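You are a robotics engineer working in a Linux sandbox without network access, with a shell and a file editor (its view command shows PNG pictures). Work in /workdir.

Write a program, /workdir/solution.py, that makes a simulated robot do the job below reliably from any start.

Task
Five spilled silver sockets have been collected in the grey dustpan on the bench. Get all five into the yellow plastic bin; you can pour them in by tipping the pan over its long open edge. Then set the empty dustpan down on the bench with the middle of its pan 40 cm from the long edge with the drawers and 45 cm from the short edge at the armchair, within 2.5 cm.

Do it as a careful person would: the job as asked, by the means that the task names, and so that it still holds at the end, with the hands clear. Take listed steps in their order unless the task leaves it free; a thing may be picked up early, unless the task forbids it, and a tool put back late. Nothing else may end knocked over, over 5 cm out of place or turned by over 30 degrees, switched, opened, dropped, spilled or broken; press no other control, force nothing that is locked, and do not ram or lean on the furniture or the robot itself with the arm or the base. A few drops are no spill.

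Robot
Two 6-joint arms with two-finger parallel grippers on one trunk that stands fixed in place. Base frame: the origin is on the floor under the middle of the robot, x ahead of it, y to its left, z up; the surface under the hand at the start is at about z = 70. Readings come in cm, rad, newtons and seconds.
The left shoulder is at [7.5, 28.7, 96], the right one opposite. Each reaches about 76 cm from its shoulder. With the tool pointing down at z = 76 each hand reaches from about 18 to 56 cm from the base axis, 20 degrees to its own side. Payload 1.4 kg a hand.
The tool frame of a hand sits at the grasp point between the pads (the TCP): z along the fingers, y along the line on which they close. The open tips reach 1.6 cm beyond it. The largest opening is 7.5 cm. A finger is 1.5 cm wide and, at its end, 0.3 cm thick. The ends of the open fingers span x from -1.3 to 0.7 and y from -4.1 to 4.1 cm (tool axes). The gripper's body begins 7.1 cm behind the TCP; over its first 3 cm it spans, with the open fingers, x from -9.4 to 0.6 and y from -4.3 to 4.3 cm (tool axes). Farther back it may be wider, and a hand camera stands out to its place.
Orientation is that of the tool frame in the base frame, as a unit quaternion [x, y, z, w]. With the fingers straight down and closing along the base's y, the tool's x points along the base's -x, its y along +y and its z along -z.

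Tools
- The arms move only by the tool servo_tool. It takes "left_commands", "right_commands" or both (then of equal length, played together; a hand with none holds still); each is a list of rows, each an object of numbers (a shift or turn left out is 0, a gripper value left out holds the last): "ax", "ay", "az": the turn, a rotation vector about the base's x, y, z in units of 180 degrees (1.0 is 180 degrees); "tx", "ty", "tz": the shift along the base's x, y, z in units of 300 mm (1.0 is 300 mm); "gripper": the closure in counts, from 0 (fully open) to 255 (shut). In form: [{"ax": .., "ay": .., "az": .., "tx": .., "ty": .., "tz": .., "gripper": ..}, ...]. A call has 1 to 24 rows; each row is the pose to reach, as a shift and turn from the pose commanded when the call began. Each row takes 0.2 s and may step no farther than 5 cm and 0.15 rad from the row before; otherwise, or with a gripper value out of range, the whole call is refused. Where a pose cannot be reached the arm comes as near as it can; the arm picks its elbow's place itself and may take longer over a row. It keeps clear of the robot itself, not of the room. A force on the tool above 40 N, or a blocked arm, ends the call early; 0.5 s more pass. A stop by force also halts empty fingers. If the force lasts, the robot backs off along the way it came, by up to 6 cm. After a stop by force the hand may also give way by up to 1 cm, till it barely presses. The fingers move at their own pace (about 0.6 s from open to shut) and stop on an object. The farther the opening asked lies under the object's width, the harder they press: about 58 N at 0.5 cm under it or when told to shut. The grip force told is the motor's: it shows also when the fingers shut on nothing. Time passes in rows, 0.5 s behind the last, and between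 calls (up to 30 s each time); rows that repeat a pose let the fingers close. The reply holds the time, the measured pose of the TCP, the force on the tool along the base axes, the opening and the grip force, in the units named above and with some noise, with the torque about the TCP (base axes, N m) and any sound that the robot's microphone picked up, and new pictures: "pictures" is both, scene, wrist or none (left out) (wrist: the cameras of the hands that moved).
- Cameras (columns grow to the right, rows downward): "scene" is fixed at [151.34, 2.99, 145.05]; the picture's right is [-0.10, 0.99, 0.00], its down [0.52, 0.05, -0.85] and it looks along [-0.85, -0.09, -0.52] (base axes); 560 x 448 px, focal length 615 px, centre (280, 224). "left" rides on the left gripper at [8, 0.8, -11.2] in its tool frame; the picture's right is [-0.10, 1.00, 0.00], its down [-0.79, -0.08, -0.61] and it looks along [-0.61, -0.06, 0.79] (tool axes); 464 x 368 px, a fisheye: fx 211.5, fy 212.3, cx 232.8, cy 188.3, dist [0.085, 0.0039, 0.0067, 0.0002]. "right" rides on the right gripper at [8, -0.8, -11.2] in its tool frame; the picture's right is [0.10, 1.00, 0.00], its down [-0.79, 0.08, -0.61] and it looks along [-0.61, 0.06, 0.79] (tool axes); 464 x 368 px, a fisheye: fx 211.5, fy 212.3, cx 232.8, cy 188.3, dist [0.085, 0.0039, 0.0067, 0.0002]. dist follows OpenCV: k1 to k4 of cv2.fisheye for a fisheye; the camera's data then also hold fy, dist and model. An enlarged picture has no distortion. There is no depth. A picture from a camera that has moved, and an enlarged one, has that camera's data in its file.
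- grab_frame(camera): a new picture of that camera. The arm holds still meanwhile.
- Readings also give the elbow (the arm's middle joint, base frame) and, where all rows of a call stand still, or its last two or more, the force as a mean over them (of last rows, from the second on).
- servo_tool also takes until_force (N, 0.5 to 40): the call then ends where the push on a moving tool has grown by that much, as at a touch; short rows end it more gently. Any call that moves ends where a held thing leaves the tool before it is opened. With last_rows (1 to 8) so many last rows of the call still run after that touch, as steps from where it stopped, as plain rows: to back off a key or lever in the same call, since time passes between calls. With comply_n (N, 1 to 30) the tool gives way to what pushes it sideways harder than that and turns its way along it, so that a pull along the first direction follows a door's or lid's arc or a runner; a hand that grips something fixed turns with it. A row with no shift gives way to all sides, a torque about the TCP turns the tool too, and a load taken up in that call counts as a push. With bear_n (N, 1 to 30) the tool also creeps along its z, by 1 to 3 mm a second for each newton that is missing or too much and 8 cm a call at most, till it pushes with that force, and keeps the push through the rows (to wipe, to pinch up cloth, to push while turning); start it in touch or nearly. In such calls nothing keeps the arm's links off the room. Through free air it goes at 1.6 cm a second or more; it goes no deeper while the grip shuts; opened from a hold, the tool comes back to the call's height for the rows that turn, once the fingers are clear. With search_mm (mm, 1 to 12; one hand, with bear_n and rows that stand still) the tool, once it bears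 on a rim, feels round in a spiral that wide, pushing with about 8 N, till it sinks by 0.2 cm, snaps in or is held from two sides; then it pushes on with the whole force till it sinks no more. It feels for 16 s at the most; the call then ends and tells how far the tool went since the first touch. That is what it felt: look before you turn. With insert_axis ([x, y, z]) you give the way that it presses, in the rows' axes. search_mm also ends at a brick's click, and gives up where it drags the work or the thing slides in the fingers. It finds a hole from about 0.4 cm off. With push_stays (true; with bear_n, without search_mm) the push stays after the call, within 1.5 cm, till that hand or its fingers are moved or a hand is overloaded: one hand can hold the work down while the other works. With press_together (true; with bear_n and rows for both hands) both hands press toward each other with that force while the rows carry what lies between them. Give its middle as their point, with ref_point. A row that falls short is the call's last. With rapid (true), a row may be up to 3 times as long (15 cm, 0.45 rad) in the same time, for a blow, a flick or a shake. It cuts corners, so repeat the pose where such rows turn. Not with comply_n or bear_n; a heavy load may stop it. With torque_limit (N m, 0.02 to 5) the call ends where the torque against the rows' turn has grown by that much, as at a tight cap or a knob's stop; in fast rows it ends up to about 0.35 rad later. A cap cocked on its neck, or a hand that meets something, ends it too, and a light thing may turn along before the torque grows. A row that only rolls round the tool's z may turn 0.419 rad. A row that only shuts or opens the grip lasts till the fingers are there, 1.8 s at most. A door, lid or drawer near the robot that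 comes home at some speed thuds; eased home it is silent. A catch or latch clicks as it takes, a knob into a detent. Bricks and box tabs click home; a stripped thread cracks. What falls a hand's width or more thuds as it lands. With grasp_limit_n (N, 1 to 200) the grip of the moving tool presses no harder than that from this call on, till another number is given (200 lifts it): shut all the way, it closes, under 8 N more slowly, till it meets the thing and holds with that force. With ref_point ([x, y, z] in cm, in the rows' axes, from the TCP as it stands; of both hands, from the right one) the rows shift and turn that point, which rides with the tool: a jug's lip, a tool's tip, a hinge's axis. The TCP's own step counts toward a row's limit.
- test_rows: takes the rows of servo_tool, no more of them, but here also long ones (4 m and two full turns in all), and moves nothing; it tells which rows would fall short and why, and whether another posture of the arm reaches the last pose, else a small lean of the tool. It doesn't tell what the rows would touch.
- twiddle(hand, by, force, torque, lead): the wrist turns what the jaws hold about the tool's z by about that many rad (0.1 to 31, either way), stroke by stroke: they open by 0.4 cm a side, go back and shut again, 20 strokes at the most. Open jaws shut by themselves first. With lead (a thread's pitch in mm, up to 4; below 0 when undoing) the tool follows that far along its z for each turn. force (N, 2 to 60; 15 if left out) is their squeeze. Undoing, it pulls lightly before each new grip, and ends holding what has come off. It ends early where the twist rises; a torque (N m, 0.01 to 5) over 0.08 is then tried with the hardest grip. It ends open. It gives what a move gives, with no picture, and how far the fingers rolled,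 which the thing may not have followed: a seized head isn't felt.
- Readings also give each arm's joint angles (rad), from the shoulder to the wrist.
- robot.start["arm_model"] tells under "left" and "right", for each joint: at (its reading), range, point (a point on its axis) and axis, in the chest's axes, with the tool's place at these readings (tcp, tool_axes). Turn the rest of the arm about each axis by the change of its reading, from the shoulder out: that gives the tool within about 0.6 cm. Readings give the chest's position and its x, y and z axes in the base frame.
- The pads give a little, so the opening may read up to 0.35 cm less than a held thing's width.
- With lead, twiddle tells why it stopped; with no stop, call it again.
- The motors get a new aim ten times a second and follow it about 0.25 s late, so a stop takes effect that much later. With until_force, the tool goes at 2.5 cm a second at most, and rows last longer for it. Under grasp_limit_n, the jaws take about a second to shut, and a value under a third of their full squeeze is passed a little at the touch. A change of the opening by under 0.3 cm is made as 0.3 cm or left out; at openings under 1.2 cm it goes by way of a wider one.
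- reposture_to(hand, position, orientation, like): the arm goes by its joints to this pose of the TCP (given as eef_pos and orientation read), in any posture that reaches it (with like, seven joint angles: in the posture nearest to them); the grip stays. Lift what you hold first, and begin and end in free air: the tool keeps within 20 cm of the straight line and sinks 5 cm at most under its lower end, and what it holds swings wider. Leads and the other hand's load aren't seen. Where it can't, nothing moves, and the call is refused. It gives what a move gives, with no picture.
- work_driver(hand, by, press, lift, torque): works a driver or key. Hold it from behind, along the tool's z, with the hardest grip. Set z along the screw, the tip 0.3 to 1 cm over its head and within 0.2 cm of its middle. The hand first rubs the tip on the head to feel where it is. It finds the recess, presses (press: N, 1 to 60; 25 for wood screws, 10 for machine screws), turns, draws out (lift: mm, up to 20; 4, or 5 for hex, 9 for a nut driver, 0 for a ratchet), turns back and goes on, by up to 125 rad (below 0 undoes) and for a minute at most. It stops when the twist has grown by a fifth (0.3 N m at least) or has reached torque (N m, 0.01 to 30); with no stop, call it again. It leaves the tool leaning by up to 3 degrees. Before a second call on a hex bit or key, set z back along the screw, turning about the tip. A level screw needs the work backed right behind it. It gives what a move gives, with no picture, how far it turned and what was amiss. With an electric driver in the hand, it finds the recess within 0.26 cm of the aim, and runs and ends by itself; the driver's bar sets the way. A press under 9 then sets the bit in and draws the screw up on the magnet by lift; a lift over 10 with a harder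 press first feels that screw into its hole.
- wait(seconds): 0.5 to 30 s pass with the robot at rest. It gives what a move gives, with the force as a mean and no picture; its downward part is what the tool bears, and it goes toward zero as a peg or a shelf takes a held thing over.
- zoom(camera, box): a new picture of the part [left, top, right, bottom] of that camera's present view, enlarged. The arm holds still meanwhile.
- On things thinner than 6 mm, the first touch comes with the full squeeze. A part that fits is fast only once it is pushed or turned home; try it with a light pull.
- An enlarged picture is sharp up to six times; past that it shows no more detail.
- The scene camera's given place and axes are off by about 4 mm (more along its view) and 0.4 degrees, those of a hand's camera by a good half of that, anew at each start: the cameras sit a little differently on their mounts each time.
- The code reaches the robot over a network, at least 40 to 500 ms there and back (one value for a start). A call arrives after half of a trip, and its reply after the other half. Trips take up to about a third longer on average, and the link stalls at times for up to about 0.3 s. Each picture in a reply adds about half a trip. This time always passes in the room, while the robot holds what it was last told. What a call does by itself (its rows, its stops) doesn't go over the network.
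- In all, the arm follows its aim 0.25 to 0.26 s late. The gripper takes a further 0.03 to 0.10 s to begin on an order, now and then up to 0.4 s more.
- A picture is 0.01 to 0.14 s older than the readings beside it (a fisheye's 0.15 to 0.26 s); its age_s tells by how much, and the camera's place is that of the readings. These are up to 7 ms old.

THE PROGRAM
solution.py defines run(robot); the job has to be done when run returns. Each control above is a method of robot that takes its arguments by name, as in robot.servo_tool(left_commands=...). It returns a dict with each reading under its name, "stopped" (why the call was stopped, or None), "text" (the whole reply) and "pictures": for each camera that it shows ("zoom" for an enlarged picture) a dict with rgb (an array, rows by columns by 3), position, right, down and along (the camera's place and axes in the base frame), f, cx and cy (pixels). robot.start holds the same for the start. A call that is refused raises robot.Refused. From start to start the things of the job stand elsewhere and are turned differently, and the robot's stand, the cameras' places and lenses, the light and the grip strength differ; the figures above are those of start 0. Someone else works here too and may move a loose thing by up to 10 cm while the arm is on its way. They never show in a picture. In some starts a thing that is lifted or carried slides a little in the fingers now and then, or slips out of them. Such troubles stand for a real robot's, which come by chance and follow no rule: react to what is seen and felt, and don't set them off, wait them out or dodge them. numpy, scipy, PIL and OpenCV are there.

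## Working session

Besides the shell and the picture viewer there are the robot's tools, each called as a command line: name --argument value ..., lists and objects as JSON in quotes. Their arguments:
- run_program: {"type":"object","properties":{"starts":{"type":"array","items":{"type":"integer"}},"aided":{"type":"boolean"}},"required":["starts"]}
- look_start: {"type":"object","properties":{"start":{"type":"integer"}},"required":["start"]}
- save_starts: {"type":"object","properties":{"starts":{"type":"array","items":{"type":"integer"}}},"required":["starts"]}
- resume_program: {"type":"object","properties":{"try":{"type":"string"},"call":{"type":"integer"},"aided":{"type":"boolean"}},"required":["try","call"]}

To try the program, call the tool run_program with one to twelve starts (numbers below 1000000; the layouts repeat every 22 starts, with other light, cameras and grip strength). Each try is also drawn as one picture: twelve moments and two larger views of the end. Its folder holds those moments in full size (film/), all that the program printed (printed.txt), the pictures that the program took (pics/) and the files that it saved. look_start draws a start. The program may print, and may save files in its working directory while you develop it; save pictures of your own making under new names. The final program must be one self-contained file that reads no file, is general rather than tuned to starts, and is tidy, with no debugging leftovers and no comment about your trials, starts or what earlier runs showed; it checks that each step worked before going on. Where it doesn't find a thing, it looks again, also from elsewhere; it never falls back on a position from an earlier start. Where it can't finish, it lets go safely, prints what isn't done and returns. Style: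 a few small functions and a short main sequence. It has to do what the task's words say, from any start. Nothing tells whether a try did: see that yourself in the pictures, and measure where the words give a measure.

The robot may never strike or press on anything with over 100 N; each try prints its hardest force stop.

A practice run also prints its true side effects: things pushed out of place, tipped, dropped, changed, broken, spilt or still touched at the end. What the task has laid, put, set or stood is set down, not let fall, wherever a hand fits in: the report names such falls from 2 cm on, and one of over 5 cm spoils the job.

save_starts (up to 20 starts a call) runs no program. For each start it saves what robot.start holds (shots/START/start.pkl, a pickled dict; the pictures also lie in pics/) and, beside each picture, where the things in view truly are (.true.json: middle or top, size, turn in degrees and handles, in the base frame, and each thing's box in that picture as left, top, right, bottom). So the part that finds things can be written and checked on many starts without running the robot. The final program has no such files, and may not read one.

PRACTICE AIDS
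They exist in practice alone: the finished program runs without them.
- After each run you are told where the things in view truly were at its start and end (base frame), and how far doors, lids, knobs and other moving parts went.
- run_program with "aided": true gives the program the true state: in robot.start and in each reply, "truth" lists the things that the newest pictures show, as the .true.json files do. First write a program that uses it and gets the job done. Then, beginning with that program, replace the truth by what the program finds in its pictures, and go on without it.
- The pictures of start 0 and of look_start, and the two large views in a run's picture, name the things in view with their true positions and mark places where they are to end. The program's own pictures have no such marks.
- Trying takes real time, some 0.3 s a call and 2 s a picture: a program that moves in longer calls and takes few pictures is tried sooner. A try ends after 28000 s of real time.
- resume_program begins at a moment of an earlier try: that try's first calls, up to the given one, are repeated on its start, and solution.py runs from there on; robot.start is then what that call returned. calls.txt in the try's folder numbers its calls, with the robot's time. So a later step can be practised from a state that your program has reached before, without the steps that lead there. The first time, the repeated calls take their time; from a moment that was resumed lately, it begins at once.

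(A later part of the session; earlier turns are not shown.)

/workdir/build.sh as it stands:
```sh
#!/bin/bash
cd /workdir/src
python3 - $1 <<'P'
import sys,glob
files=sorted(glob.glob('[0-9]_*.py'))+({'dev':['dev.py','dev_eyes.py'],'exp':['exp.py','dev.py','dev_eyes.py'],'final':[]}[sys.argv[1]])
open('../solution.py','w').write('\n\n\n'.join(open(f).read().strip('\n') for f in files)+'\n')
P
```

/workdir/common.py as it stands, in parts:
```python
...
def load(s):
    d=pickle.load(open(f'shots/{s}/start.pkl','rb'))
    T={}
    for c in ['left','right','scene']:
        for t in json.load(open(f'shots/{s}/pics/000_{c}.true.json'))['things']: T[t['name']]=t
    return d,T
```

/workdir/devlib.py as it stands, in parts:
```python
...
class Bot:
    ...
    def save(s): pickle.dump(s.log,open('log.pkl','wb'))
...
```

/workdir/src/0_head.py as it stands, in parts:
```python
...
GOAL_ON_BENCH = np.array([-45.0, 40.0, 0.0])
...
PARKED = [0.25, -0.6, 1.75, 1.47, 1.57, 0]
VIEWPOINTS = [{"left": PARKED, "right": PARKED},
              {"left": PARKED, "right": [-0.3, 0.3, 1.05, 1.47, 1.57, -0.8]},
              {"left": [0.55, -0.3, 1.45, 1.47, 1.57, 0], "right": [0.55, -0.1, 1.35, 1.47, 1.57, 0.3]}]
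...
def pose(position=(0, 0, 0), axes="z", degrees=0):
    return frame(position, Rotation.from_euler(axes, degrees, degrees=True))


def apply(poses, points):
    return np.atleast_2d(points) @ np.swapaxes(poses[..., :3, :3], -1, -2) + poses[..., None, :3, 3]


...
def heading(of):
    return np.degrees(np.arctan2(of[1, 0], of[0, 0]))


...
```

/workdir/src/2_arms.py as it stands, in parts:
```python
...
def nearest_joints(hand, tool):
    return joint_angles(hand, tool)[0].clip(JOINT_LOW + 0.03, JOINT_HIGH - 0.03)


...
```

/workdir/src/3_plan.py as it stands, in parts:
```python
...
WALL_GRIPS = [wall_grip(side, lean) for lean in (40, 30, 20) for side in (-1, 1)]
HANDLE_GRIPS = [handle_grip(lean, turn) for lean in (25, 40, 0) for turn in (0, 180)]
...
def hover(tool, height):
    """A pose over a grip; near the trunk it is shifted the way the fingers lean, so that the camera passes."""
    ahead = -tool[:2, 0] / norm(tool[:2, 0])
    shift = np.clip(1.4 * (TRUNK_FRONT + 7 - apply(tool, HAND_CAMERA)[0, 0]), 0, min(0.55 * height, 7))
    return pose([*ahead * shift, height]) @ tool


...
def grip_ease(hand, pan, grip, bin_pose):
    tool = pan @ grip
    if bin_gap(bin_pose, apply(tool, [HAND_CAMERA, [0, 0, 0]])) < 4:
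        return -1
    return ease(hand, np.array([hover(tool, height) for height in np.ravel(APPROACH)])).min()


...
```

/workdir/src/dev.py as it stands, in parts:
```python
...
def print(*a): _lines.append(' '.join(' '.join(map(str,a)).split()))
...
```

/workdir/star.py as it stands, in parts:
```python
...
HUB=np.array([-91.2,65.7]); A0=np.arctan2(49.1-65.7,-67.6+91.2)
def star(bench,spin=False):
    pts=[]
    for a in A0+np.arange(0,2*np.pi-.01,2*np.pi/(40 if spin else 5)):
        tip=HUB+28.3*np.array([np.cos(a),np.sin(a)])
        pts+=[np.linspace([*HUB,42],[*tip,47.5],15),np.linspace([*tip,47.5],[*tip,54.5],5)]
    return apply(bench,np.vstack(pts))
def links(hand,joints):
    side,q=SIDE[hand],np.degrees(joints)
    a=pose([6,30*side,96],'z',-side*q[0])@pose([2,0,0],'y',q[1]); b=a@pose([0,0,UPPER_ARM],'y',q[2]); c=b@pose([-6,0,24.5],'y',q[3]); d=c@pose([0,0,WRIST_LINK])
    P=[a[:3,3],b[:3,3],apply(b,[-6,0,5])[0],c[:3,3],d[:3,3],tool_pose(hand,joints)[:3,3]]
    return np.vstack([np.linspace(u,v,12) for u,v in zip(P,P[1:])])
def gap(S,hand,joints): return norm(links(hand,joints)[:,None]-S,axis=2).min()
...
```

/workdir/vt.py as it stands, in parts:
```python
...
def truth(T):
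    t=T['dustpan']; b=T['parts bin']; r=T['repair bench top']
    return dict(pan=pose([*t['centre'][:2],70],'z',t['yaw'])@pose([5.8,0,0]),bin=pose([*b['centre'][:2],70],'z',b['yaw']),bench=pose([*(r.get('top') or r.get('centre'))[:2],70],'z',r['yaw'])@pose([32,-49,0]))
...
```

```bash
cd /workdir && cat src/dev.py src/dev_eyes.py; cat vt.py; cat summ.py; cat meas.py; cat ends.py
```

```text
# ---------------------------------------------------------------- development harness
import pickle, traceback, time
np.set_printoptions(precision=2,suppress=True,linewidth=200)
_V=np.array([[x,y,z] for x in (-22.95,11.35) for y in (-12.25,12.25) for z in (0,6.4)])
def true_pose(t):
    if t['tilt']==0 and t['foot_top_z'][0]<70.05: return pose([*t['centre'][:2],70],'z',t['yaw'])@pose([5.8,0,0])
    def mk(x):
        X=pose([0,0,0],'ZYX',x); X[:3,3]=t['handles'][0]-X[:3,:3]@[-17.63,0,4.9]; return X
    def res(x):
        X=mk(x); W=apply(X,_V)
        return np.r_[W.mean(0)-t['centre'],W[:,2].min()-t['foot_top_z'][0],W[:,2].max()-t['foot_top_z'][1],.1*(np.degrees(np.arccos(min(1,X[2,2])))-t['tilt']),.1*((x[0]-t['yaw']+180)%360-180)]
    return mk(min((least_squares(res,[t['yaw'],p,r]) for p in (-10,20) for r in (-15,15)),key=lambda o:o.cost).x)
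def fmt(X): return str(X[:3,3].round(1))+str(Rotation.from_matrix(X[:3,:3]).as_euler('ZYX',degrees=True).round(1))
_lines=[]
def print(*a): _lines.append(' '.join(' '.join(map(str,a)).split()))
class Spy:
    def __init__(s,robot):
        s.r=robot; s.start=robot.start; s.Refused=robot.Refused; s.T={}; s.tag='start'; s.log=[]; s.n=-1; s.take('start',{},robot.start)
    def take(s,name,kw,r):
        s.n+=1
        for t in r.get('truth') or []: s.T[t['name']]=t
        s.log.append((s.tag if s.tag!='start' or name=='start' else str(s.n),r,name,kw))
        if name=='servo_tool':
            h='left' if 'left_commands' in kw else 'right'
            extra=[l[:200] for l in r['text'].split('\n') if not l.startswith(('left_','right_','chest','clock')) and 'joints allow' not in l]
            print(f'#{s.n}',h,len(kw[h+'_commands']),'t',r['clock'],np.round(r[h+'_eef_pos'],1),'F',np.round(r[h+'_force']).astype(int),'open',r[h+'_opening'],*extra)
        return r
    def __getattr__(s,name): return lambda **kw: s.take(name,kw,getattr(s.r,name)(**kw))
_main=main if 'main' in globals() else run
def run(robot):
    spy=Spy(robot)
    try: _main(spy)
    except Exception: _lines.append(traceback.format_exc()); __import__('builtins').print('CRASH')
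    open('log.txt','w').write('\n'.join(_lines)+'\n'); pickle.dump(spy.log,open('log.pkl','wb'))
_look=Eyes.look
def _spy_look(s,hands,effort):
    s.robot.looks=getattr(s.robot,'__dict__',{}).get('looks',-1)+1; s.robot.tag='watch' if s.robot.looks==0 else f'L{s.robot.looks}'
    ok=_look(s,hands,effort); T=s.robot.T; D=[1,1,1,57.3,57.3,57.3]
    s.robot.log.append((s.robot.tag,dict(pictures={},things={t.name:t.pose for t in s.things},cams={c:v.pose for c,v in s.views.items()}),'fit',{}))
    e=[]
    if 'dustpan' in T: e=['ERR',(difference(true_pose(T['dustpan']),s.pan.pose)*D).round(1),(s.bin.pose[:2,3]-T['parts bin']['centre'][:2]).round(1)]
    print('  ',s.robot.tag,'ok' if ok else 'NOTSEEN','pan',fmt(s.pan.pose),'bin',s.bin.pose[:2,3].round(1),round(heading(s.bin.pose)),[[int(v.support(t).sum()) for v in s.views.values()] for t in s.things[:2]],*e,*(['goal',s.goal()[:2].round(1),'corner',[int(v.support(s.bench)[-15:].sum()) for v in s.views.values()]] if effort>5000 else []))
    return ok
Eyes.look=_spy_look
_as_read=Eyes.as_read
def _spy_read(s,hand):
    X=_as_read(s,hand); r=next(r for t,r,n,k in s.robot.log[::-1] if n=='servo_tool'); t=frame(r[hand+'_eef_pos'],Rotation.from_quat(r[hand+'_orientation']))
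    print('   toolerr',(difference(t,inv(X)@t)*[1,1,1,57.3,57.3,57.3]).round(1)); return X
Eyes.as_read=_spy_read
_empty=Eyes.pan_is_empty
_spots=Picture.dark_spots
def _spy_empty(s):
    got=[]; Picture.dark_spots=lambda p,pan:(got.append(_spots(p,pan)),got[-1])[1]
    r=_empty(s); print('L99 spots',np.median(got,axis=0).max().round(2),np.max(got,axis=(1,2)).round(2)); return r
Eyes.pan_is_empty=_spy_empty
import time,sys
exec(open('/workdir/src/0_head.py').read()+open('/workdir/src/1_vision.py').read())
from data import pics
from common import load
from PIL import Image
np.set_printoptions(precision=2,suppress=True,linewidth=220)
def truth(T):
    t=T['dustpan']; b=T['parts bin']; r=T['repair bench top']
    return dict(pan=pose([*t['centre'][:2],70],'z',t['yaw'])@pose([5.8,0,0]),bin=pose([*b['centre'][:2],70],'z',b['yaw']),bench=pose([*(r.get('top') or r.get('centre'))[:2],70],'z',r['yaw'])@pose([32,-49,0]))
def draw(v,things,sc=1,crop=None):
    im=cv2.resize(np.ascontiguousarray(v.picture['rgb']),None,fx=sc,fy=sc,interpolation=cv2.INTER_CUBIC)
    for t in things:
        X=inv(v.pose)@t.pose; _,_,w=v.outline(t,X); ok=v.support(t)
        for p,wi,o in zip((np.transpose(v.project(X,t.edges[:,0]))+.5)*sc-.5,w,ok):
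            if wi>0: cv2.circle(im,tuple(np.rint(p).astype(int)),1,(0,255,0) if o else (255,0,0),-1)
    return im
def tile(ims,cols,out='/workdir/pics/m0.png'):
    w=max(a.shape[1] for a in ims); h=max(a.shape[0] for a in ims); im=Image.new('RGB',(w*cols,h*((len(ims)-1)//cols+1)))
    for i,a in enumerate(ims): im.paste(Image.fromarray(a),(w*(i%cols),h*(i//cols)))
    im.save(out)
def err(A,B): d=difference(A,B); return np.r_[d[:2],np.degrees(d[5])]
import pickle,glob,os
_s=open('/workdir/src/dev.py').read(); exec(_s[_s.index('_V='):_s.index('_lines=')])
def looks(run):
    """yields tag, pictures, truth, fit"""
    L=pickle.load(open(f'/workdir/runs/{run}/log.pkl','rb')); T={}; P={}
    for tag,r,name,kw in L:
        for x in r.get('truth') or []: T[x['name']]=x
        if name=='grab_frame': P.update(r['pictures'])
        if name=='fit': yield tag,P,dict(T),r; P={}
def restore(P,fit):
    th=[pan_model(),bin_model(),bench_model()]
    for t in th: t.expect(fit['things'][t.name],FIXED)
    V={c:View(P[c]) for c in fit['cams']}
    for c,v in V.items(): v.pose=fit['cams'][c]
    return V,th
def get(run,tag): 
    t,P,T,fit=next(x for x in looks(run) if x[0]==tag); return (*restore(P,fit),T)
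def crop(v,th,X,sc=2,w=440,h=360):
    im=draw(v,th,sc); c=(np.transpose(v.project(inv(v.pose),np.atleast_2d(X)))[0]*sc).astype(int).clip(0,im.shape[1::-1]); im=np.pad(im,((h,h),(w,w),(0,0))); return im[c[1]+h//2:c[1]+h//2+h,c[0]+w//2:c[0]+w//2+w]
import sys,glob,re,pickle,numpy as np
np.set_printoptions(precision=1,suppress=True,linewidth=200)
for run in sorted(r for p in sys.argv[1:] for r in glob.glob(f'/workdir/runs/{p}*')):
    try: t=open(run+'/log.txt').read()
    except FileNotFoundError: print(run,'no log'); continue
    E=np.array([[float(x) for x in m.split()] for m in re.findall(r'ok pan.*ERR \[([^\]]*)\]',t)]).reshape(-1,6)
    if len(E): E=E-E[0]; e=f'maxerr {np.linalg.norm(E[:,:3],axis=1).max():.1f}cm {np.linalg.norm(E[:,3:],axis=1).max():.0f}deg'
    else: e=''
    L=pickle.load(open(run+'/log.pkl','rb')); T={}
    for tag,r,n,k in L:
        for x in r.get('truth') or []: T[x['name']]=x
    if T:
        rot=lambda a:np.array([[np.cos(a),-np.sin(a)],[np.sin(a),np.cos(a)]]); d=T['dustpan']; b=T['parts bin']; r=T['repair bench top']
        mid=d['centre'][:2]+rot(np.radians(d['yaw']))@[5.8,0]; R=rot(np.radians(r['yaw'])); e+=f" goalerr {R.T@(mid-(r.get('top') or r['centre'])[:2])-[-13,-9]}"
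    if T:
        S=np.array([rot(np.radians(b['yaw'])).T@(np.array(x['centre'][:2])-b['centre'][:2]) for n,x in T.items() if 'mm socket' in n]); e+=f" inbin {(np.abs(S)<[7,11.4]).all(1).sum()}"
    F=np.array([[float(x) for x in m.split()] for m in re.findall(r'F \[([^\]]*)\]',t)]); e+=f" F {np.linalg.norm(F,axis=1).max():.0f} spots {max(re.findall(r'spots (.*)',t) or ['-'])}"
    print(run.split('/')[-1],e,'grasps',t.count('toolerr')//2,'thuds',t.count('thud'),'notseen',t.count('NOTSEEN'),'reach',t.count('out of reach'),'tool',*[' '.join(m.split()) for m in re.findall(r'toolerr (.*)',t)[1:2]])
    for l in t.split('\n'):
        if l and not re.match(r'#|L\d|watch|toolerr| |The dustpan',l): print('    ',l[:160])
import numpy as np,sys
R=lambda a:(lambda a:np.array([[np.cos(a),-np.sin(a)],[np.sin(a),np.cos(a)]]))(np.radians(a))
for l in sys.stdin:
    n,*v=l.split(); v=np.array(v,float); d,t,b,S=v[:3],v[3:6],v[6:9],v[9:].reshape(-1,2)
    p=R(t[2]).T@(d[:2]+R(d[2])@[5.8,0]-t[:2])-[32,-49]; s=(S-b[:2])@R(b[2])
    print(n,f'from drawers {p[1]:.1f}, from armchair {-p[0]:.1f}, off {np.hypot(p[0]+45,p[1]-40):.1f}; listed sockets in bin {(abs(s)<[7,11.4]).all(1).sum()}/{len(S)}')
import sys,glob
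from PIL import Image,ImageDraw
runs=sorted(glob.glob(f'/workdir/runs/{sys.argv[1]}*')); W,H=520,330
out=Image.new('RGB',(W*3,H*((len(runs)+2)//3)))
for i,r in enumerate(runs):
    x,y=W*(i%3),H*(i//3); P=sorted(glob.glob(r+'/pics/*.png'))
    sc=[p for p in P if p.endswith('_scene.png') and 'zoom' not in p][-1]; out.paste(Image.open(sc).resize((410,328)),(x,y))
    for j,p in enumerate([p for p in P if 'zoom' in p][-3:]): out.paste(Image.open(p).resize((110,110),Image.LANCZOS),(x+410,y+110*j))
    ImageDraw.Draw(out).text((x+3,y+3),r.split('start')[-1],fill='yellow')
out.save('/workdir/pics/m0.png')
```

View /workdir/runs/027_start24220/film.png

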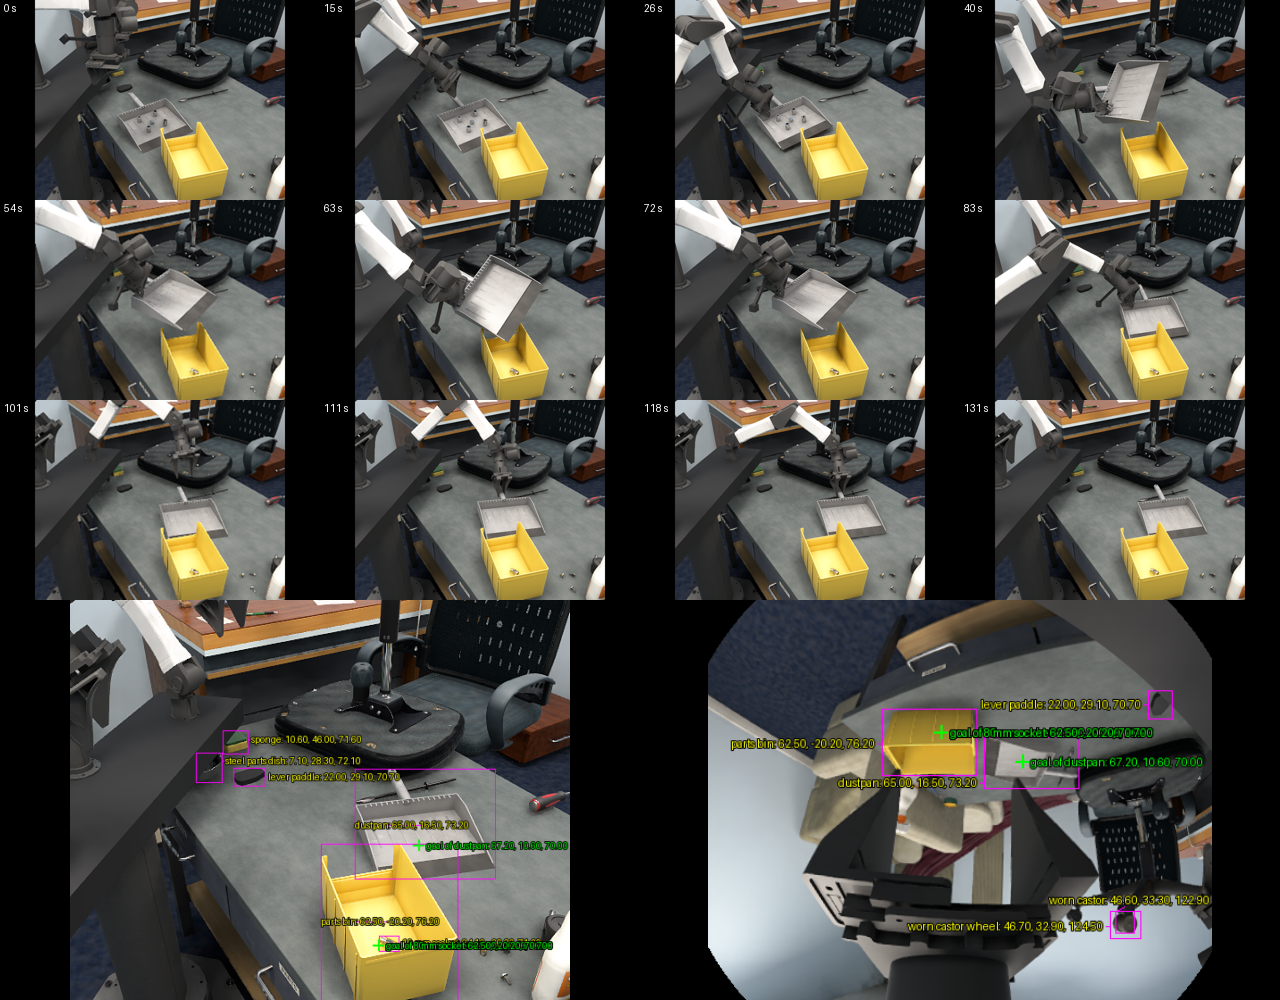

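```bash
cd /workdir && ./build.sh dev && cat data.py common.py edit.py && ls shots && cat t_plan3.py
```

```text
import pickle,glob
def pics(run,tag,nth=0):
    L=pickle.load(open(f'/workdir/runs/{run}/log.pkl','rb')); out={}; T={}; k=-1; last=None
    for t,r,name,kw in L:
        if t==tag and last!=tag: k+=1
        last=t
        if k>nth or (k==nth and (t!=tag or name=='servo_tool')): break
        for x in r.get('truth') or []: T[x['name']]=x
        if t==tag and k==nth: out.update(r['pictures'])
    return out,T
import pickle, json, glob, numpy as np
def load(s):
    d=pickle.load(open(f'shots/{s}/start.pkl','rb'))
    T={}
    for c in ['left','right','scene']:
        for t in json.load(open(f'shots/{s}/pics/000_{c}.true.json'))['things']: T[t['name']]=t
    return d,T
H,V,A,P,S=['/workdir/src/'+n for n in ('0_head.py','1_vision.py','2_arms.py','3_plan.py','4_steps.py')]
def sub(f,a,b):
    s=open(f).read(); assert s.count(a)==1,(f,a,s.count(a)); open(f,'w').write(s.replace(a,b))
0
1
10
11
12
13
14
15
16
17
18
19
2
20
21
22
23
24
25
26
27
28
29
3
30
31
32
33
34
35
36
37
38
39
4
5
6
7
8
9
exec(open('/workdir/vt.py').read()); exec(open('src/2_arms.py').read()+'\n'+open('src/3_plan.py').read())
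rng=np.random.default_rng(int(sys.argv[2])); from collections import Counter; C=Counter(); t0=time.time()
for it in range(int(sys.argv[1])):
    s=rng.integers(22); d,T=load(s); G=truth(T); pan,B,bench=G['pan'],G['bin'],G['bench']; goal=apply(bench,GOAL_ON_BENCH)[0]
    a=rng.uniform(0,6.28); r=rng.uniform(4,10); D=pose([r*np.cos(a),r*np.sin(a),0]); which=rng.choice(['pan','bin']); turn=pose(degrees=rng.uniform(-15,15))
    if which=='pan': pan=D@pan@turn
    else: B=D@B@turn
    if bin_gap(B,apply(pan,PAN_OUTLINE))<1 or apply(inv(bench)@pan,PAN_OUTLINE)[:,1].min()<0 or apply(inv(bench)@B,grid([-7,7],[-11,11]))[:,1].min()<0: continue
    msg='ok'
    try:
        for _ in range(4):
            if plan_pour(pan,B) is not None: break
            if _==3: raise Failed('never pourable')
            h,g,w=plan_shift(pan,(2*pan[:3,3]+goal)/3,B); pan=w[-1]
        hand,grip=plan_pour(pan,B); yaw=pour_yaw(hand,grip,pan,B)
        try: place=plan_landing(hand,grip,over_bin(B,yaw,grip,0,0,7),goal,pan,B)[-1]
        except Failed: place=pan; msg='home'
        if norm(place[:3,3]-goal)>1: plan_shift(place,goal,B); msg+='+shift'
    except Failed as e: msg=str(e)[-14:]; print(s,which,(inv(bench)[:2,:2]@D[:2,3]).round(1),round(heading(turn)),'pan',pan[:2,3].round(),'bin',B[:2,3].round(),msg,'gap at goal',bin_gap(B,apply(pose(goal,'z',heading(G['pan'])),PAN_OUTLINE)).round(1))
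    C[which,msg]+=1
print(sorted(C.items()),time.time()-t0)
```

run_program --starts '[24220]' --aided true

```text
start 24220: the program ran to its end; ended at 129 s after 108 calls; force stops 0; side effects: none; picture: runs/028_start24220/film.png
truly, at the start (base frame, cm): 19 mm socket middle [43.1, 3.6, 71.8], turned -45.0 degrees; parts bin middle [62.4, -20.2, 76.2], turned -153.0 degrees; 17 mm socket middle [48.8, 3.6, 71.8], turned -45.0 degrees; 13 mm socket middle [43.1, 9.2, 71.7], turned -45.0 degrees; 10 mm socket middle [43.1, -2.1, 71.8], turned -45.0 degrees; 8 mm socket middle [37.5, 3.6, 71.7], turned -45.0 degrees; dustpan middle [40.5, 6.2, 73.2], turned -45.0 degrees; repair bench top top [82.7, 7.8, 70.0], turned -45.0 degrees; lever paddle middle [22.0, 29.1, 70.7], turned -45.0 degrees; steel parts dish middle [7.1, 28.3, 72.1], turned -45.0 degrees; tool drawer middle [21.4, 23.4, 59.1], slid to 0.0 (shut 0.0, open 33.0)
truly, at the end (base frame, cm): parts bin middle [62.4, -20.3, 76.2], turned -153.0 degrees; dustpan middle [65.1, 15.9, 73.2], turned -65.0 degrees; repair bench top top [82.7, 7.8, 70.0], turned -45.0 degrees; third castor wheel middle [28.7, 48.0, 124.5], turned to -0.0 degrees (shut 0.0, open 360.0); lever paddle middle [22.0, 29.1, 70.7], turned -45.0 degrees; worn castor wheel middle [57.9, 32.9, 124.5], turned to -0.0 degrees (shut 0.0, open 360.0); steel parts dish middle [7.1, 28.3, 72.1], turned -45.0 degrees; sponge middle [10.6, 46.0, 71.6]
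truly, parts that move: tool drawer slides from 0 (shut) to 330 (open) mm: 0 at the start, 0 to 0 on the way, 0 at the end; worn castor wheel turns from 0 (shut) to 360 (open) degrees: -0 at the start, -0 to -0 on the way, -0 at the end; third castor wheel turns from 0 (shut) to 360 (open) degrees: -0 at the start, -0 to -0 on the way, -0 at the end; parts drawer slides from 0 (shut) to 330 (open) mm: 0 at the start, 0 to 0 on the way, 0 at the end; lever keeper screw turns from 0 (shut) to 1080 (open) degrees: 0 at the start, 0 to 0 on the way, 0 at the end; keeper tab washer turns from 0 (shut) to 180 (open) degrees: -0 at the start, -0 to -0 on the way, -0 at the end
```

```bash
cd /workdir && python3 star.py 028 && tail -45 runs/028_start24220/log.txt | cut -c1-200; python3 - <<'P'
exec(open('/workdir/star.py').read().split("if __name__")[0])
for s in range(22):
    d,T=load(s); G=truth(T); bench=G['bench']; S=star(bench)
    tip=apply(bench,[-67.6,49.1,54.5])[0]; hub=apply(bench,[*HUB,42])[0]
    q0=np.delete(d['left_joint angles'],2)
    print(s,'goal',apply(bench,GOAL_ON_BENCH)[0][:2].round(),'yaw',round(heading(bench)),'pan',G['pan'][:2,3].round(),round(heading(G['pan'])),'bin',G['bin'][:2,3].round(),'tip',tip[:2].round(),'hub',hub[:2].round(),'gap start',round(gap(S,'left',q0)),'parked',round(gap(S,'left',np.array(PARKED))),'vp',round(gap(S,'left',np.array(VIEWPOINTS[2]['left']))), [(n,np.round(apply(inv(bench),t['centre'])[0],1).tolist()) for n,t in T.items() if 'castor' in n])
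P
```

```text
028_start24220 start 28 23 23 26 26 27 28 27 27 26 26 26 27 22 20
L12 ok pan [53.9 -5.5 92.1][-21.1 -25.6 28.1] bin [ 62.5 -20.7] -153 [[88, 56], [65, 23]] ERR [-0. -0.2 0.1 -0.4 -0.6 -0.2] [ 0.1 -0.4]
#46 right 15 t 62.2 [43.6 -9.6 91.3] F [-2 1 -4] open 0.26
L13 ok pan [55.5 -7.2 90.9][-22.7 8.6 26.7] bin [ 62.5 -20.7] -153 [[83, 35], [61, 43]] ERR [ 0.1 -0.4 0.4 -1.1 -1.1 -0.5] [ 0.1 -0.4]
#49 right 15 t 66.5 [ 51.1 -11.8 101.6] F [-5 2 -4] open 0.26
L14 ok pan [61. -8.2 96.1][-21.5 40.1 29. ] bin [ 62.5 -20.7] -153 [[76, 39], [60, 51]] ERR [-0.2 -0.1 0.2 -0.4 -0.1 -0.4] [ 0.1 -0.4]
#52 right 21 t 72.0 [43.1 -8.6 91.8] F [ 4 1 -2] open 0.26
L15 ok pan [54.9 -6.5 89.2][-21.9 1.5 0.1] bin [ 62.4 -20.7] -153 [[85, 40], [64, 37]] ERR [-0. -0.2 0.2 -0.2 -0.5 0.1] [ 0. -0.4]
#55 right 16 t 76.5 [47.4 12.8 88.8] F [-10 -12 -4] open 0.26
L16 ok pan [58.1 6.5 86.3][-61.6 -0.3 1.2] bin [ 62.5 -20.8] -153 [[87, 43], [68, 59]] ERR [ 0.1 -0.5 0.3 -0.8 -0.3 0.3] [ 0.1 -0.5]
#58 right 9 t 79.5 [49.2 14.5 76.9] F [-6 -6 0] open 0.26
L17 ok pan [59.3 7.7 74. ][-65. 0.3 0.2] bin [ 62.5 -20.8] -153 [[81, 49], [67, 44]] ERR [-0. -0.3 0.2 -0.1 -0.2 0.1] [ 0.1 -0.5]
#61 right 6 t 81.9 [49.6 14.6 73.8] F [-5 -6 -1] open 0.26
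L18 ok pan [59.7 8. 70.9][-65. 0.3 -0.4] bin [ 62.5 -20.8] -153 [[74, 43], [68, 34]] ERR [ 0.2 -0.1 0.2 -0.4 0.3 0.7] [ 0.1 -0.5]
#64 right 6 t 84.5 [49.6 14.6 72.9] F [0 2 4] open 0.26
#65 right 3 t 85.9 [49.8 14.7 72.7] F [-5 -7 2] open 4.51
#66 right 11 t 88.7 [49.2 13.9 88.2] F [ 1 1 -2] open 4.51
#67 right 19 t 93.2 [ 20.9 -26.1 110.1] F [-1 2 2] open 7.49
L19 ok pan [59.8 7.9 70. ][-65.1 0. 0. ] bin [ 62.3 -20.3] -153 [[74, 66, 81], [67, 67, 70]] ERR [0.1 0. 0. 0. 0. 0.9] [-0.1 0. ]
L99 spots 0.11 [0.26 0.12 0.13]
#74 left 13 t 98.1 [48.7 14.1 92.5] F [-5 3 -1] open 4.51
#75 left 8 t 100.2 [49.6 14. 84. ] F [ 1 -1 2] open 4.51
L20 ok pan [59.7 8. 70. ][-65.8 0. 0. ] bin [ 62.3 -20.3] -153 [[77, 65, 78], [66, 17, 73]] ERR [0.1 0.1 0. 0. 0. 0.2] [-0.1 0. ]
toolerr [-0.8 -0.7 0.2 1.8 0.2 -0.4]
#79 left 7 t 103.5 [50.1 14.8 77.7] F [ 1 -1 2] open 4.51
L21 ok pan [59.8 7.9 70. ][-64.9 0. 0. ] bin [ 62.3 -20.2] -153 [[78, 78, 74], [66, 12, 72]] ERR [0.1 0. 0. 0. 0. 1.1] [-0.1 0.1]
toolerr [-0.5 -0.6 0.2 1. 0.6 -0.7]
#83 left 6 t 106.6 [49.5 14.9 72.2] F [-2 1 2] open 4.51
L22 ok pan [59.9 8. 70. ][-64.7 0. 0. ] bin [ 62.3 -20.2] -153 [[76, 71], [66, 64]] ERR [0.3 0.1 0. 0. 0. 1.3] [-0.1 0.1]
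#86 left 3 t 108.8 [49.6 14.7 72.2] F [0 0 2] open 0.26
#87 left 3 t 110.0 [48.3 15.3 73.8] F [-1 2 -3] open 0.26
L23 ok pan [58.3 9. 70.9][-65.1 1.9 -2.4] bin [ 62.3 -20.2] -153 [[81, 79], [68, 70]] ERR [ 0.2 -0.1 0. -1.1 0.4 0.8] [-0.1 0.1]
#90 left 5 t 112.2 [52.9 15.3 76.1] F [-4 2 -1] open 0.26
L24 ok pan [62.4 8.6 73.6][-66.5 1. -1. ] bin [ 62.3 -20.2] -153 [[82, 73], [66, 66]] ERR [-0.1 -0.2 0.2 -1. -0. -0.2] [-0.1 0.1]
#93 left 4 t 114.2 [57.5 17.1 75.7] F [-6 2 -2] open 0.26
L25 ok pan [67.3 10.6 73.4][-64.7 0.2 0.3] bin [ 62.5 -20.1] -154 [[83, 74], [67, 71]] ERR [ 0. -0.1 0.2 -0.5 -0.5 0.2] [0.1 0.2]
#96 left 5 t 116.4 [57.3 17.3 73.1] F [-6 1 0] open 0.26
L26 ok pan [67.1 10.8 70.6][-64.7 1. -0.8] bin [ 62.5 -20.2] -153 [[79, 80], [66, 75]] ERR [ 0.1 -0.1 0.1 -0.6 0.3 0.7] [0.1 0.1]
#99 left 6 t 118.9 [57.6 17.1 72.2] F [-1 0 3] open 0.26
#100 left 3 t 121.3 [57.6 17.1 72.3] F [0 0 0] open 4.44
#101 left 11 t 124.1 [57.7 17.1 88.9] F [-1 0 -2] open 4.44
#102 left 13 t 127.3 [ 21.2 26.3 110.3] F [0 0 0] open 7.44
L27 ok pan [67.5 10.8 70. ][-64.9 0. 0. ] bin [ 62.3 -20.2] -153 [[80, 68, 79], [62, 71, 70]] ERR [-0.1 0.1 0. 0. 0. 0.1] [-0.1 0.1]
L99 spots 0.12 [0.21 0.12 0.44]
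The dustpan is emptied over the bin.
The dustpan is at the asked place.
0 goal [64. 14.] yaw -45 pan [41.  6.] -45 bin [ 62. -24.] tip [54. 37.] hub [49. 65.] gap start 29 parked 26 vp 29 []
1 goal [64. 14.] yaw -45 pan [41.  6.] -45 bin [ 62. -23.] tip [54. 37.] hub [49. 65.] gap start 28 parked 26 vp 29 [('worn castor', [-67.6, 49.1, 52.9]), ('worn castor wheel', [-67.4, 49.1, 54.5])]
2 goal [64. 14.] yaw -45 pan [41.  6.] -45 bin [ 59. -19.] tip [54. 37.] hub [49. 65.] gap start 28 parked 26 vp 29 [('worn castor', [-67.6, 49.1, 52.9]), ('worn castor wheel', [-67.4, 49.1, 54.5])]
3 goal [67. 11.] yaw -45 pan [45.  2.] -45 bin [ 58. -20.] tip [58. 33.] hub [53. 61.] gap start 28 parked 23 vp 28 []
4 goal [67. 11.] yaw -45 pan [45.  2.] -45 bin [ 61. -23.] tip [58. 33.] hub [53. 61.] gap start 28 parked 23 vp 28 []
5 goal [67. 11.] yaw -45 pan [45.  2.] -45 bin [ 65. -24.] tip [58. 33.] hub [53. 61.] gap start 28 parked 23 vp 28 []
6 goal [64. 14.] yaw -45 pan [41.  6.] -45 bin [ 60. -21.] tip [54. 37.] hub [49. 65.] gap start 27 parked 26 vp 29 []
7 goal [67. 18.] yaw -45 pan [45.  9.] -45 bin [ 62. -15.] tip [58. 40.] hub [53. 68.] gap start 32 parked 30 vp 34 [('worn castor', [-67.7, 49.2, 52.9]), ('worn castor wheel', [-67.3, 49.2, 54.5])]
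8 goal [67. 11.] yaw -45 pan [45.  2.] -45 bin [ 59. -23.] tip [58. 33.] hub [53. 61.] gap start 28 parked 23 vp 28 [('castor', [-99.0, 39.2, 52.9]), ('third castor wheel', [-98.6, 39.2, 54.5])]
9 goal [67. 11.] yaw -45 pan [45.  2.] -45 bin [ 64. -29.] tip [58. 33.] hub [53. 61.] gap start 28 parked 23 vp 28 []
10 goal [67. 11.] yaw -45 pan [45.  2.] -45 bin [ 62. -24.] tip [58. 33.] hub [53. 61.] gap start 26 parked 23 vp 28 [('worn castor', [-67.6, 49.1, 52.9]), ('worn castor wheel', [-67.3, 49.2, 54.5])]
11 goal [71. 14.] yaw -45 pan [48.  6.] -45 bin [ 61. -13.] tip [61. 37.] hub [56. 65.] gap start 31 parked 28 vp 33 []
12 goal [64. 14.] yaw -45 pan [41.  6.] -45 bin [ 58. -24.] tip [54. 37.] hub [49. 65.] gap start 27 parked 26 vp 29 [('worn castor', [-67.6, 49.1, 52.9]), ('worn castor wheel', [-67.4, 49.1, 54.5]), ('castor', [-99.0, 39.2, 52.9]), ('third castor wheel', [-98.8, 39.2, 54.5])]
13 goal [71.  7.] yaw -45 pan [48. -1.] -45 bin [ 66. -30.] tip [61. 30.] hub [56. 58.] gap start 28 parked 22 vp 26 [('castor', [-99.0, 39.2, 52.9]), ('third castor wheel', [-98.7, 39.2, 54.5])]
14 goal [71. 14.] yaw -45 pan [48.  6.] -45 bin [ 60. -17.] tip [61. 37.] hub [56. 65.] gap start 31 parked 28 vp 33 [('worn castor', [-67.6, 49.1, 52.9]), ('worn castor wheel', [-67.4, 49.1, 54.5])]
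15 goal [67. 11.] yaw -45 pan [45.  2.] -45 bin [ 60. -22.] tip [58. 33.] hub [53. 61.] gap start 28 parked 23 vp 28 []
16 goal [64. 14.] yaw -45 pan [41.  6.] -45 bin [ 58. -19.] tip [54. 37.] hub [49. 65.] gap start 28 parked 26 vp 29 [('worn castor', [-67.6, 49.1, 52.9]), ('worn castor wheel', [-67.4, 49.1, 54.5])]
17 goal [71. 14.] yaw -45 pan [48.  6.] -45 bin [ 62. -19.] tip [61. 37.] hub [56. 65.] gap start 31 parked 28 vp 33 [('castor', [-99.0, 39.2, 52.9]), ('third castor wheel', [-98.8, 39.2, 54.5]), ('worn castor', [-67.6, 49.1, 52.9]), ('worn castor wheel', [-67.4, 49.1, 54.5])]
18 goal [67. 11.] yaw -45 pan [45.  2.] -45 bin [ 60. -25.] tip [58. 33.] hub [53. 61.] gap start 26 parked 23 vp 28 [('worn castor', [-67.6, 49.1, 52.9]), ('worn castor wheel', [-67.3, 49.2, 54.5])]
19 goal [70.  5.] yaw -90 pan [48. 15.] -90 bin [ 42. -11.] tip [79. 28.] hub [96. 51.] gap start 44 parked 59 vp 55 []
20 goal [67. 11.] yaw -45 pan [45.  2.] -45 bin [ 62. -20.] tip [58. 33.] hub [53. 61.] gap start 26 parked 23 vp 28 [('worn castor', [-67.6, 49.1, 52.9]), ('worn castor wheel', [-67.3, 49.2, 54.5])]
21 goal [67. 11.] yaw -45 pan [45.  2.] -45 bin [ 62. -22.] tip [58. 33.] hub [53. 61.] gap start 26 parked 23 vp 28 [('castor', [-99.0, 39.2, 52.9]), ('third castor wheel', [-98.6, 39.2, 54.5]), ('worn castor', [-67.6, 49.1, 52.9]), ('worn castor wheel', [-67.3, 49.2, 54.5])]
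```

```bash
cd /workdir && python3 - <<'P'
exec(open('/workdir/star.py').read().split("if __name__")[0])
d,T=load(20); G=truth(T); bench=G['bench']; S=star(bench); goal=apply(bench,GOAL_ON_BENCH)[0]
for yaw in (-25,-35,-45,-55,-66,-75):
  for name,grips in (('H',HANDLE_GRIPS),('W',WALL_GRIPS)):
    for i,g in enumerate(grips):
        pan=pose(goal,'z',yaw); e=grip_ease('left',pan,g,G['bin'])
        if e<0.05: continue
        Q=[nearest_joints('left',hover(pan@g,h)) for h in (0,5,10,15,20)]
        sw=[gap(S,'left',q) for q in np.linspace(Q[-1],PARKED,9)]
        sw2=[gap(S,'left',q) for q in np.linspace(Q[2],PARKED,9)]
        print(yaw,name,i,f'ease {e:.2f}',[round(gap(S,'left',q)) for q in Q],'swing20',round(min(sw)),'swing10',round(min(sw2)),'wrist',links('left',Q[3])[[11,35,47]].round().tolist())
P
```

```text
-25 H 0 ease 0.73 [24, 22, 20, 18, 17] swing20 17 swing10 19 wrist [[23.0, 26.0, 117.0], [47.0, 19.0, 113.0], [50.0, 18.0, 106.0]]
-25 H 2 ease 1.15 [23, 23, 23, 21, 19] swing20 19 swing10 21 wrist [[19.0, 27.0, 120.0], [42.0, 21.0, 111.0], [46.0, 20.0, 105.0]]
-35 H 0 ease 0.61 [22, 20, 17, 15, 14] swing20 14 swing10 17 wrist [[25.0, 26.0, 116.0], [49.0, 22.0, 113.0], [52.0, 21.0, 106.0]]
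-35 H 2 ease 1.18 [22, 21, 20, 18, 15] swing20 15 swing10 19 wrist [[21.0, 28.0, 119.0], [44.0, 24.0, 111.0], [48.0, 24.0, 105.0]]
-45 H 0 ease 0.41 [20, 18, 15, 12, 11] swing20 11 swing10 14 wrist [[27.0, 27.0, 115.0], [51.0, 24.0, 113.0], [54.0, 24.0, 106.0]]
-45 H 2 ease 0.95 [20, 20, 17, 14, 12] swing20 12 swing10 16 wrist [[23.0, 29.0, 118.0], [47.0, 27.0, 111.0], [51.0, 27.0, 105.0]]
-45 W 0 ease 0.35 [30, 29, 28, 27, 27] swing20 23 swing10 23 wrist [[26.0, 20.0, 113.0], [48.0, 8.0, 110.0], [50.0, 8.0, 103.0]]
-45 W 2 ease 0.19 [28, 27, 26, 25, 24] swing20 22 swing10 22 wrist [[27.0, 20.0, 111.0], [51.0, 10.0, 111.0], [52.0, 10.0, 104.0]]
-55 H 0 ease 0.13 [19, 16, 12, 9, 9] swing20 9 swing10 11 wrist [[29.0, 28.0, 111.0], [54.0, 26.0, 113.0], [57.0, 26.0, 106.0]]
-55 H 2 ease 0.57 [19, 17, 14, 10, 8] swing20 8 swing10 12 wrist [[26.0, 30.0, 115.0], [51.0, 29.0, 112.0], [54.0, 29.0, 105.0]]
-55 W 0 ease 0.63 [29, 28, 26, 25, 24] swing20 22 swing10 23 wrist [[24.0, 22.0, 115.0], [47.0, 12.0, 110.0], [50.0, 11.0, 103.0]]
-55 W 2 ease 0.37 [27, 25, 24, 23, 22] swing20 21 swing10 21 wrist [[26.0, 22.0, 113.0], [50.0, 13.0, 111.0], [52.0, 12.0, 104.0]]
-55 W 4 ease 0.11 [25, 23, 22, 20, 20] swing20 19 swing10 19 wrist [[29.0, 22.0, 110.0], [53.0, 14.0, 112.0], [54.0, 14.0, 105.0]]
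-66 H 1 ease 0.13 [18, 15, 12, 8, 4] swing20 4 swing10 8 wrist [[30.0, 32.0, 110.0], [55.0, 35.0, 110.0], [56.0, 35.0, 103.0]]
-66 H 2 ease 0.08 [18, 15, 11, 6, 5] swing20 5 swing10 7 wrist [[30.0, 31.0, 110.0], [55.0, 31.0, 112.0], [58.0, 31.0, 105.0]]
-66 H 3 ease 0.14 [20, 17, 14, 10, 6] swing20 6 swing10 10 wrist [[29.0, 34.0, 111.0], [54.0, 37.0, 106.0], [55.0, 38.0, 99.0]]
-66 W 0 ease 0.82 [27, 26, 25, 23, 22] swing20 21 swing10 22 wrist [[24.0, 24.0, 116.0], [46.0, 15.0, 109.0], [50.0, 14.0, 103.0]]
-66 W 2 ease 0.48 [25, 24, 22, 20, 19] swing20 19 swing10 20 wrist [[26.0, 24.0, 114.0], [50.0, 16.0, 111.0], [53.0, 15.0, 104.0]]
-66 W 4 ease 0.14 [24, 22, 20, 18, 17] swing20 17 swing10 18 wrist [[29.0, 24.0, 111.0], [53.0, 17.0, 112.0], [55.0, 16.0, 105.0]]
-75 W 0 ease 0.89 [26, 25, 23, 21, 19] swing20 19 swing10 21 wrist [[24.0, 25.0, 117.0], [47.0, 18.0, 109.0], [51.0, 17.0, 103.0]]
-75 W 2 ease 0.50 [24, 22, 20, 18, 17] swing20 17 swing10 18 wrist [[26.0, 25.0, 115.0], [50.0, 18.0, 111.0], [53.0, 17.0, 104.0]]
-75 W 4 ease 0.11 [23, 21, 18, 16, 15] swing20 15 swing10 16 wrist [[30.0, 24.0, 110.0], [54.0, 19.0, 112.0], [56.0, 18.0, 105.0]]
```

```bash
cd /workdir && ls runs/027_start24220/pics | tail -30; python3 - <<'P'
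from PIL import Image
import glob
P=sorted(glob.glob('/workdir/runs/027_start24220/pics/*right.png'))
ims=[Image.open('/workdir/runs/027_start24220/film/10_118s.png'),Image.open(P[-2]).resize((928,736),Image.LANCZOS)]
o=Image.new('RGB',(ims[0].width+928,736)); o.paste(ims[0],(0,0)); o.paste(ims[1],(ims[0].width,0)); o.save('/workdir/pics/m0.png'); print(P[-3:])
P
```

```text
090_right.json
090_right.png
093_scene.json
093_scene.png
094_right.json
094_right.png
096_scene.json
096_scene.png
097_right.json
097_right.png
099_scene.json
099_scene.png
100_right.json
100_right.png
102_scene.json
102_scene.png
103_right.json
103_right.png
109_scene.json
109_scene.png
110_left.json
110_left.png
111_right.json
111_right.png
112_zoom.json
112_zoom.png
113_zoom.json
113_zoom.png
114_zoom.json
114_zoom.png
['/workdir/runs/027_start24220/pics/100_right.png', '/workdir/runs/027_start24220/pics/103_right.png', '/workdir/runs/027_start24220/pics/111_right.png']
```

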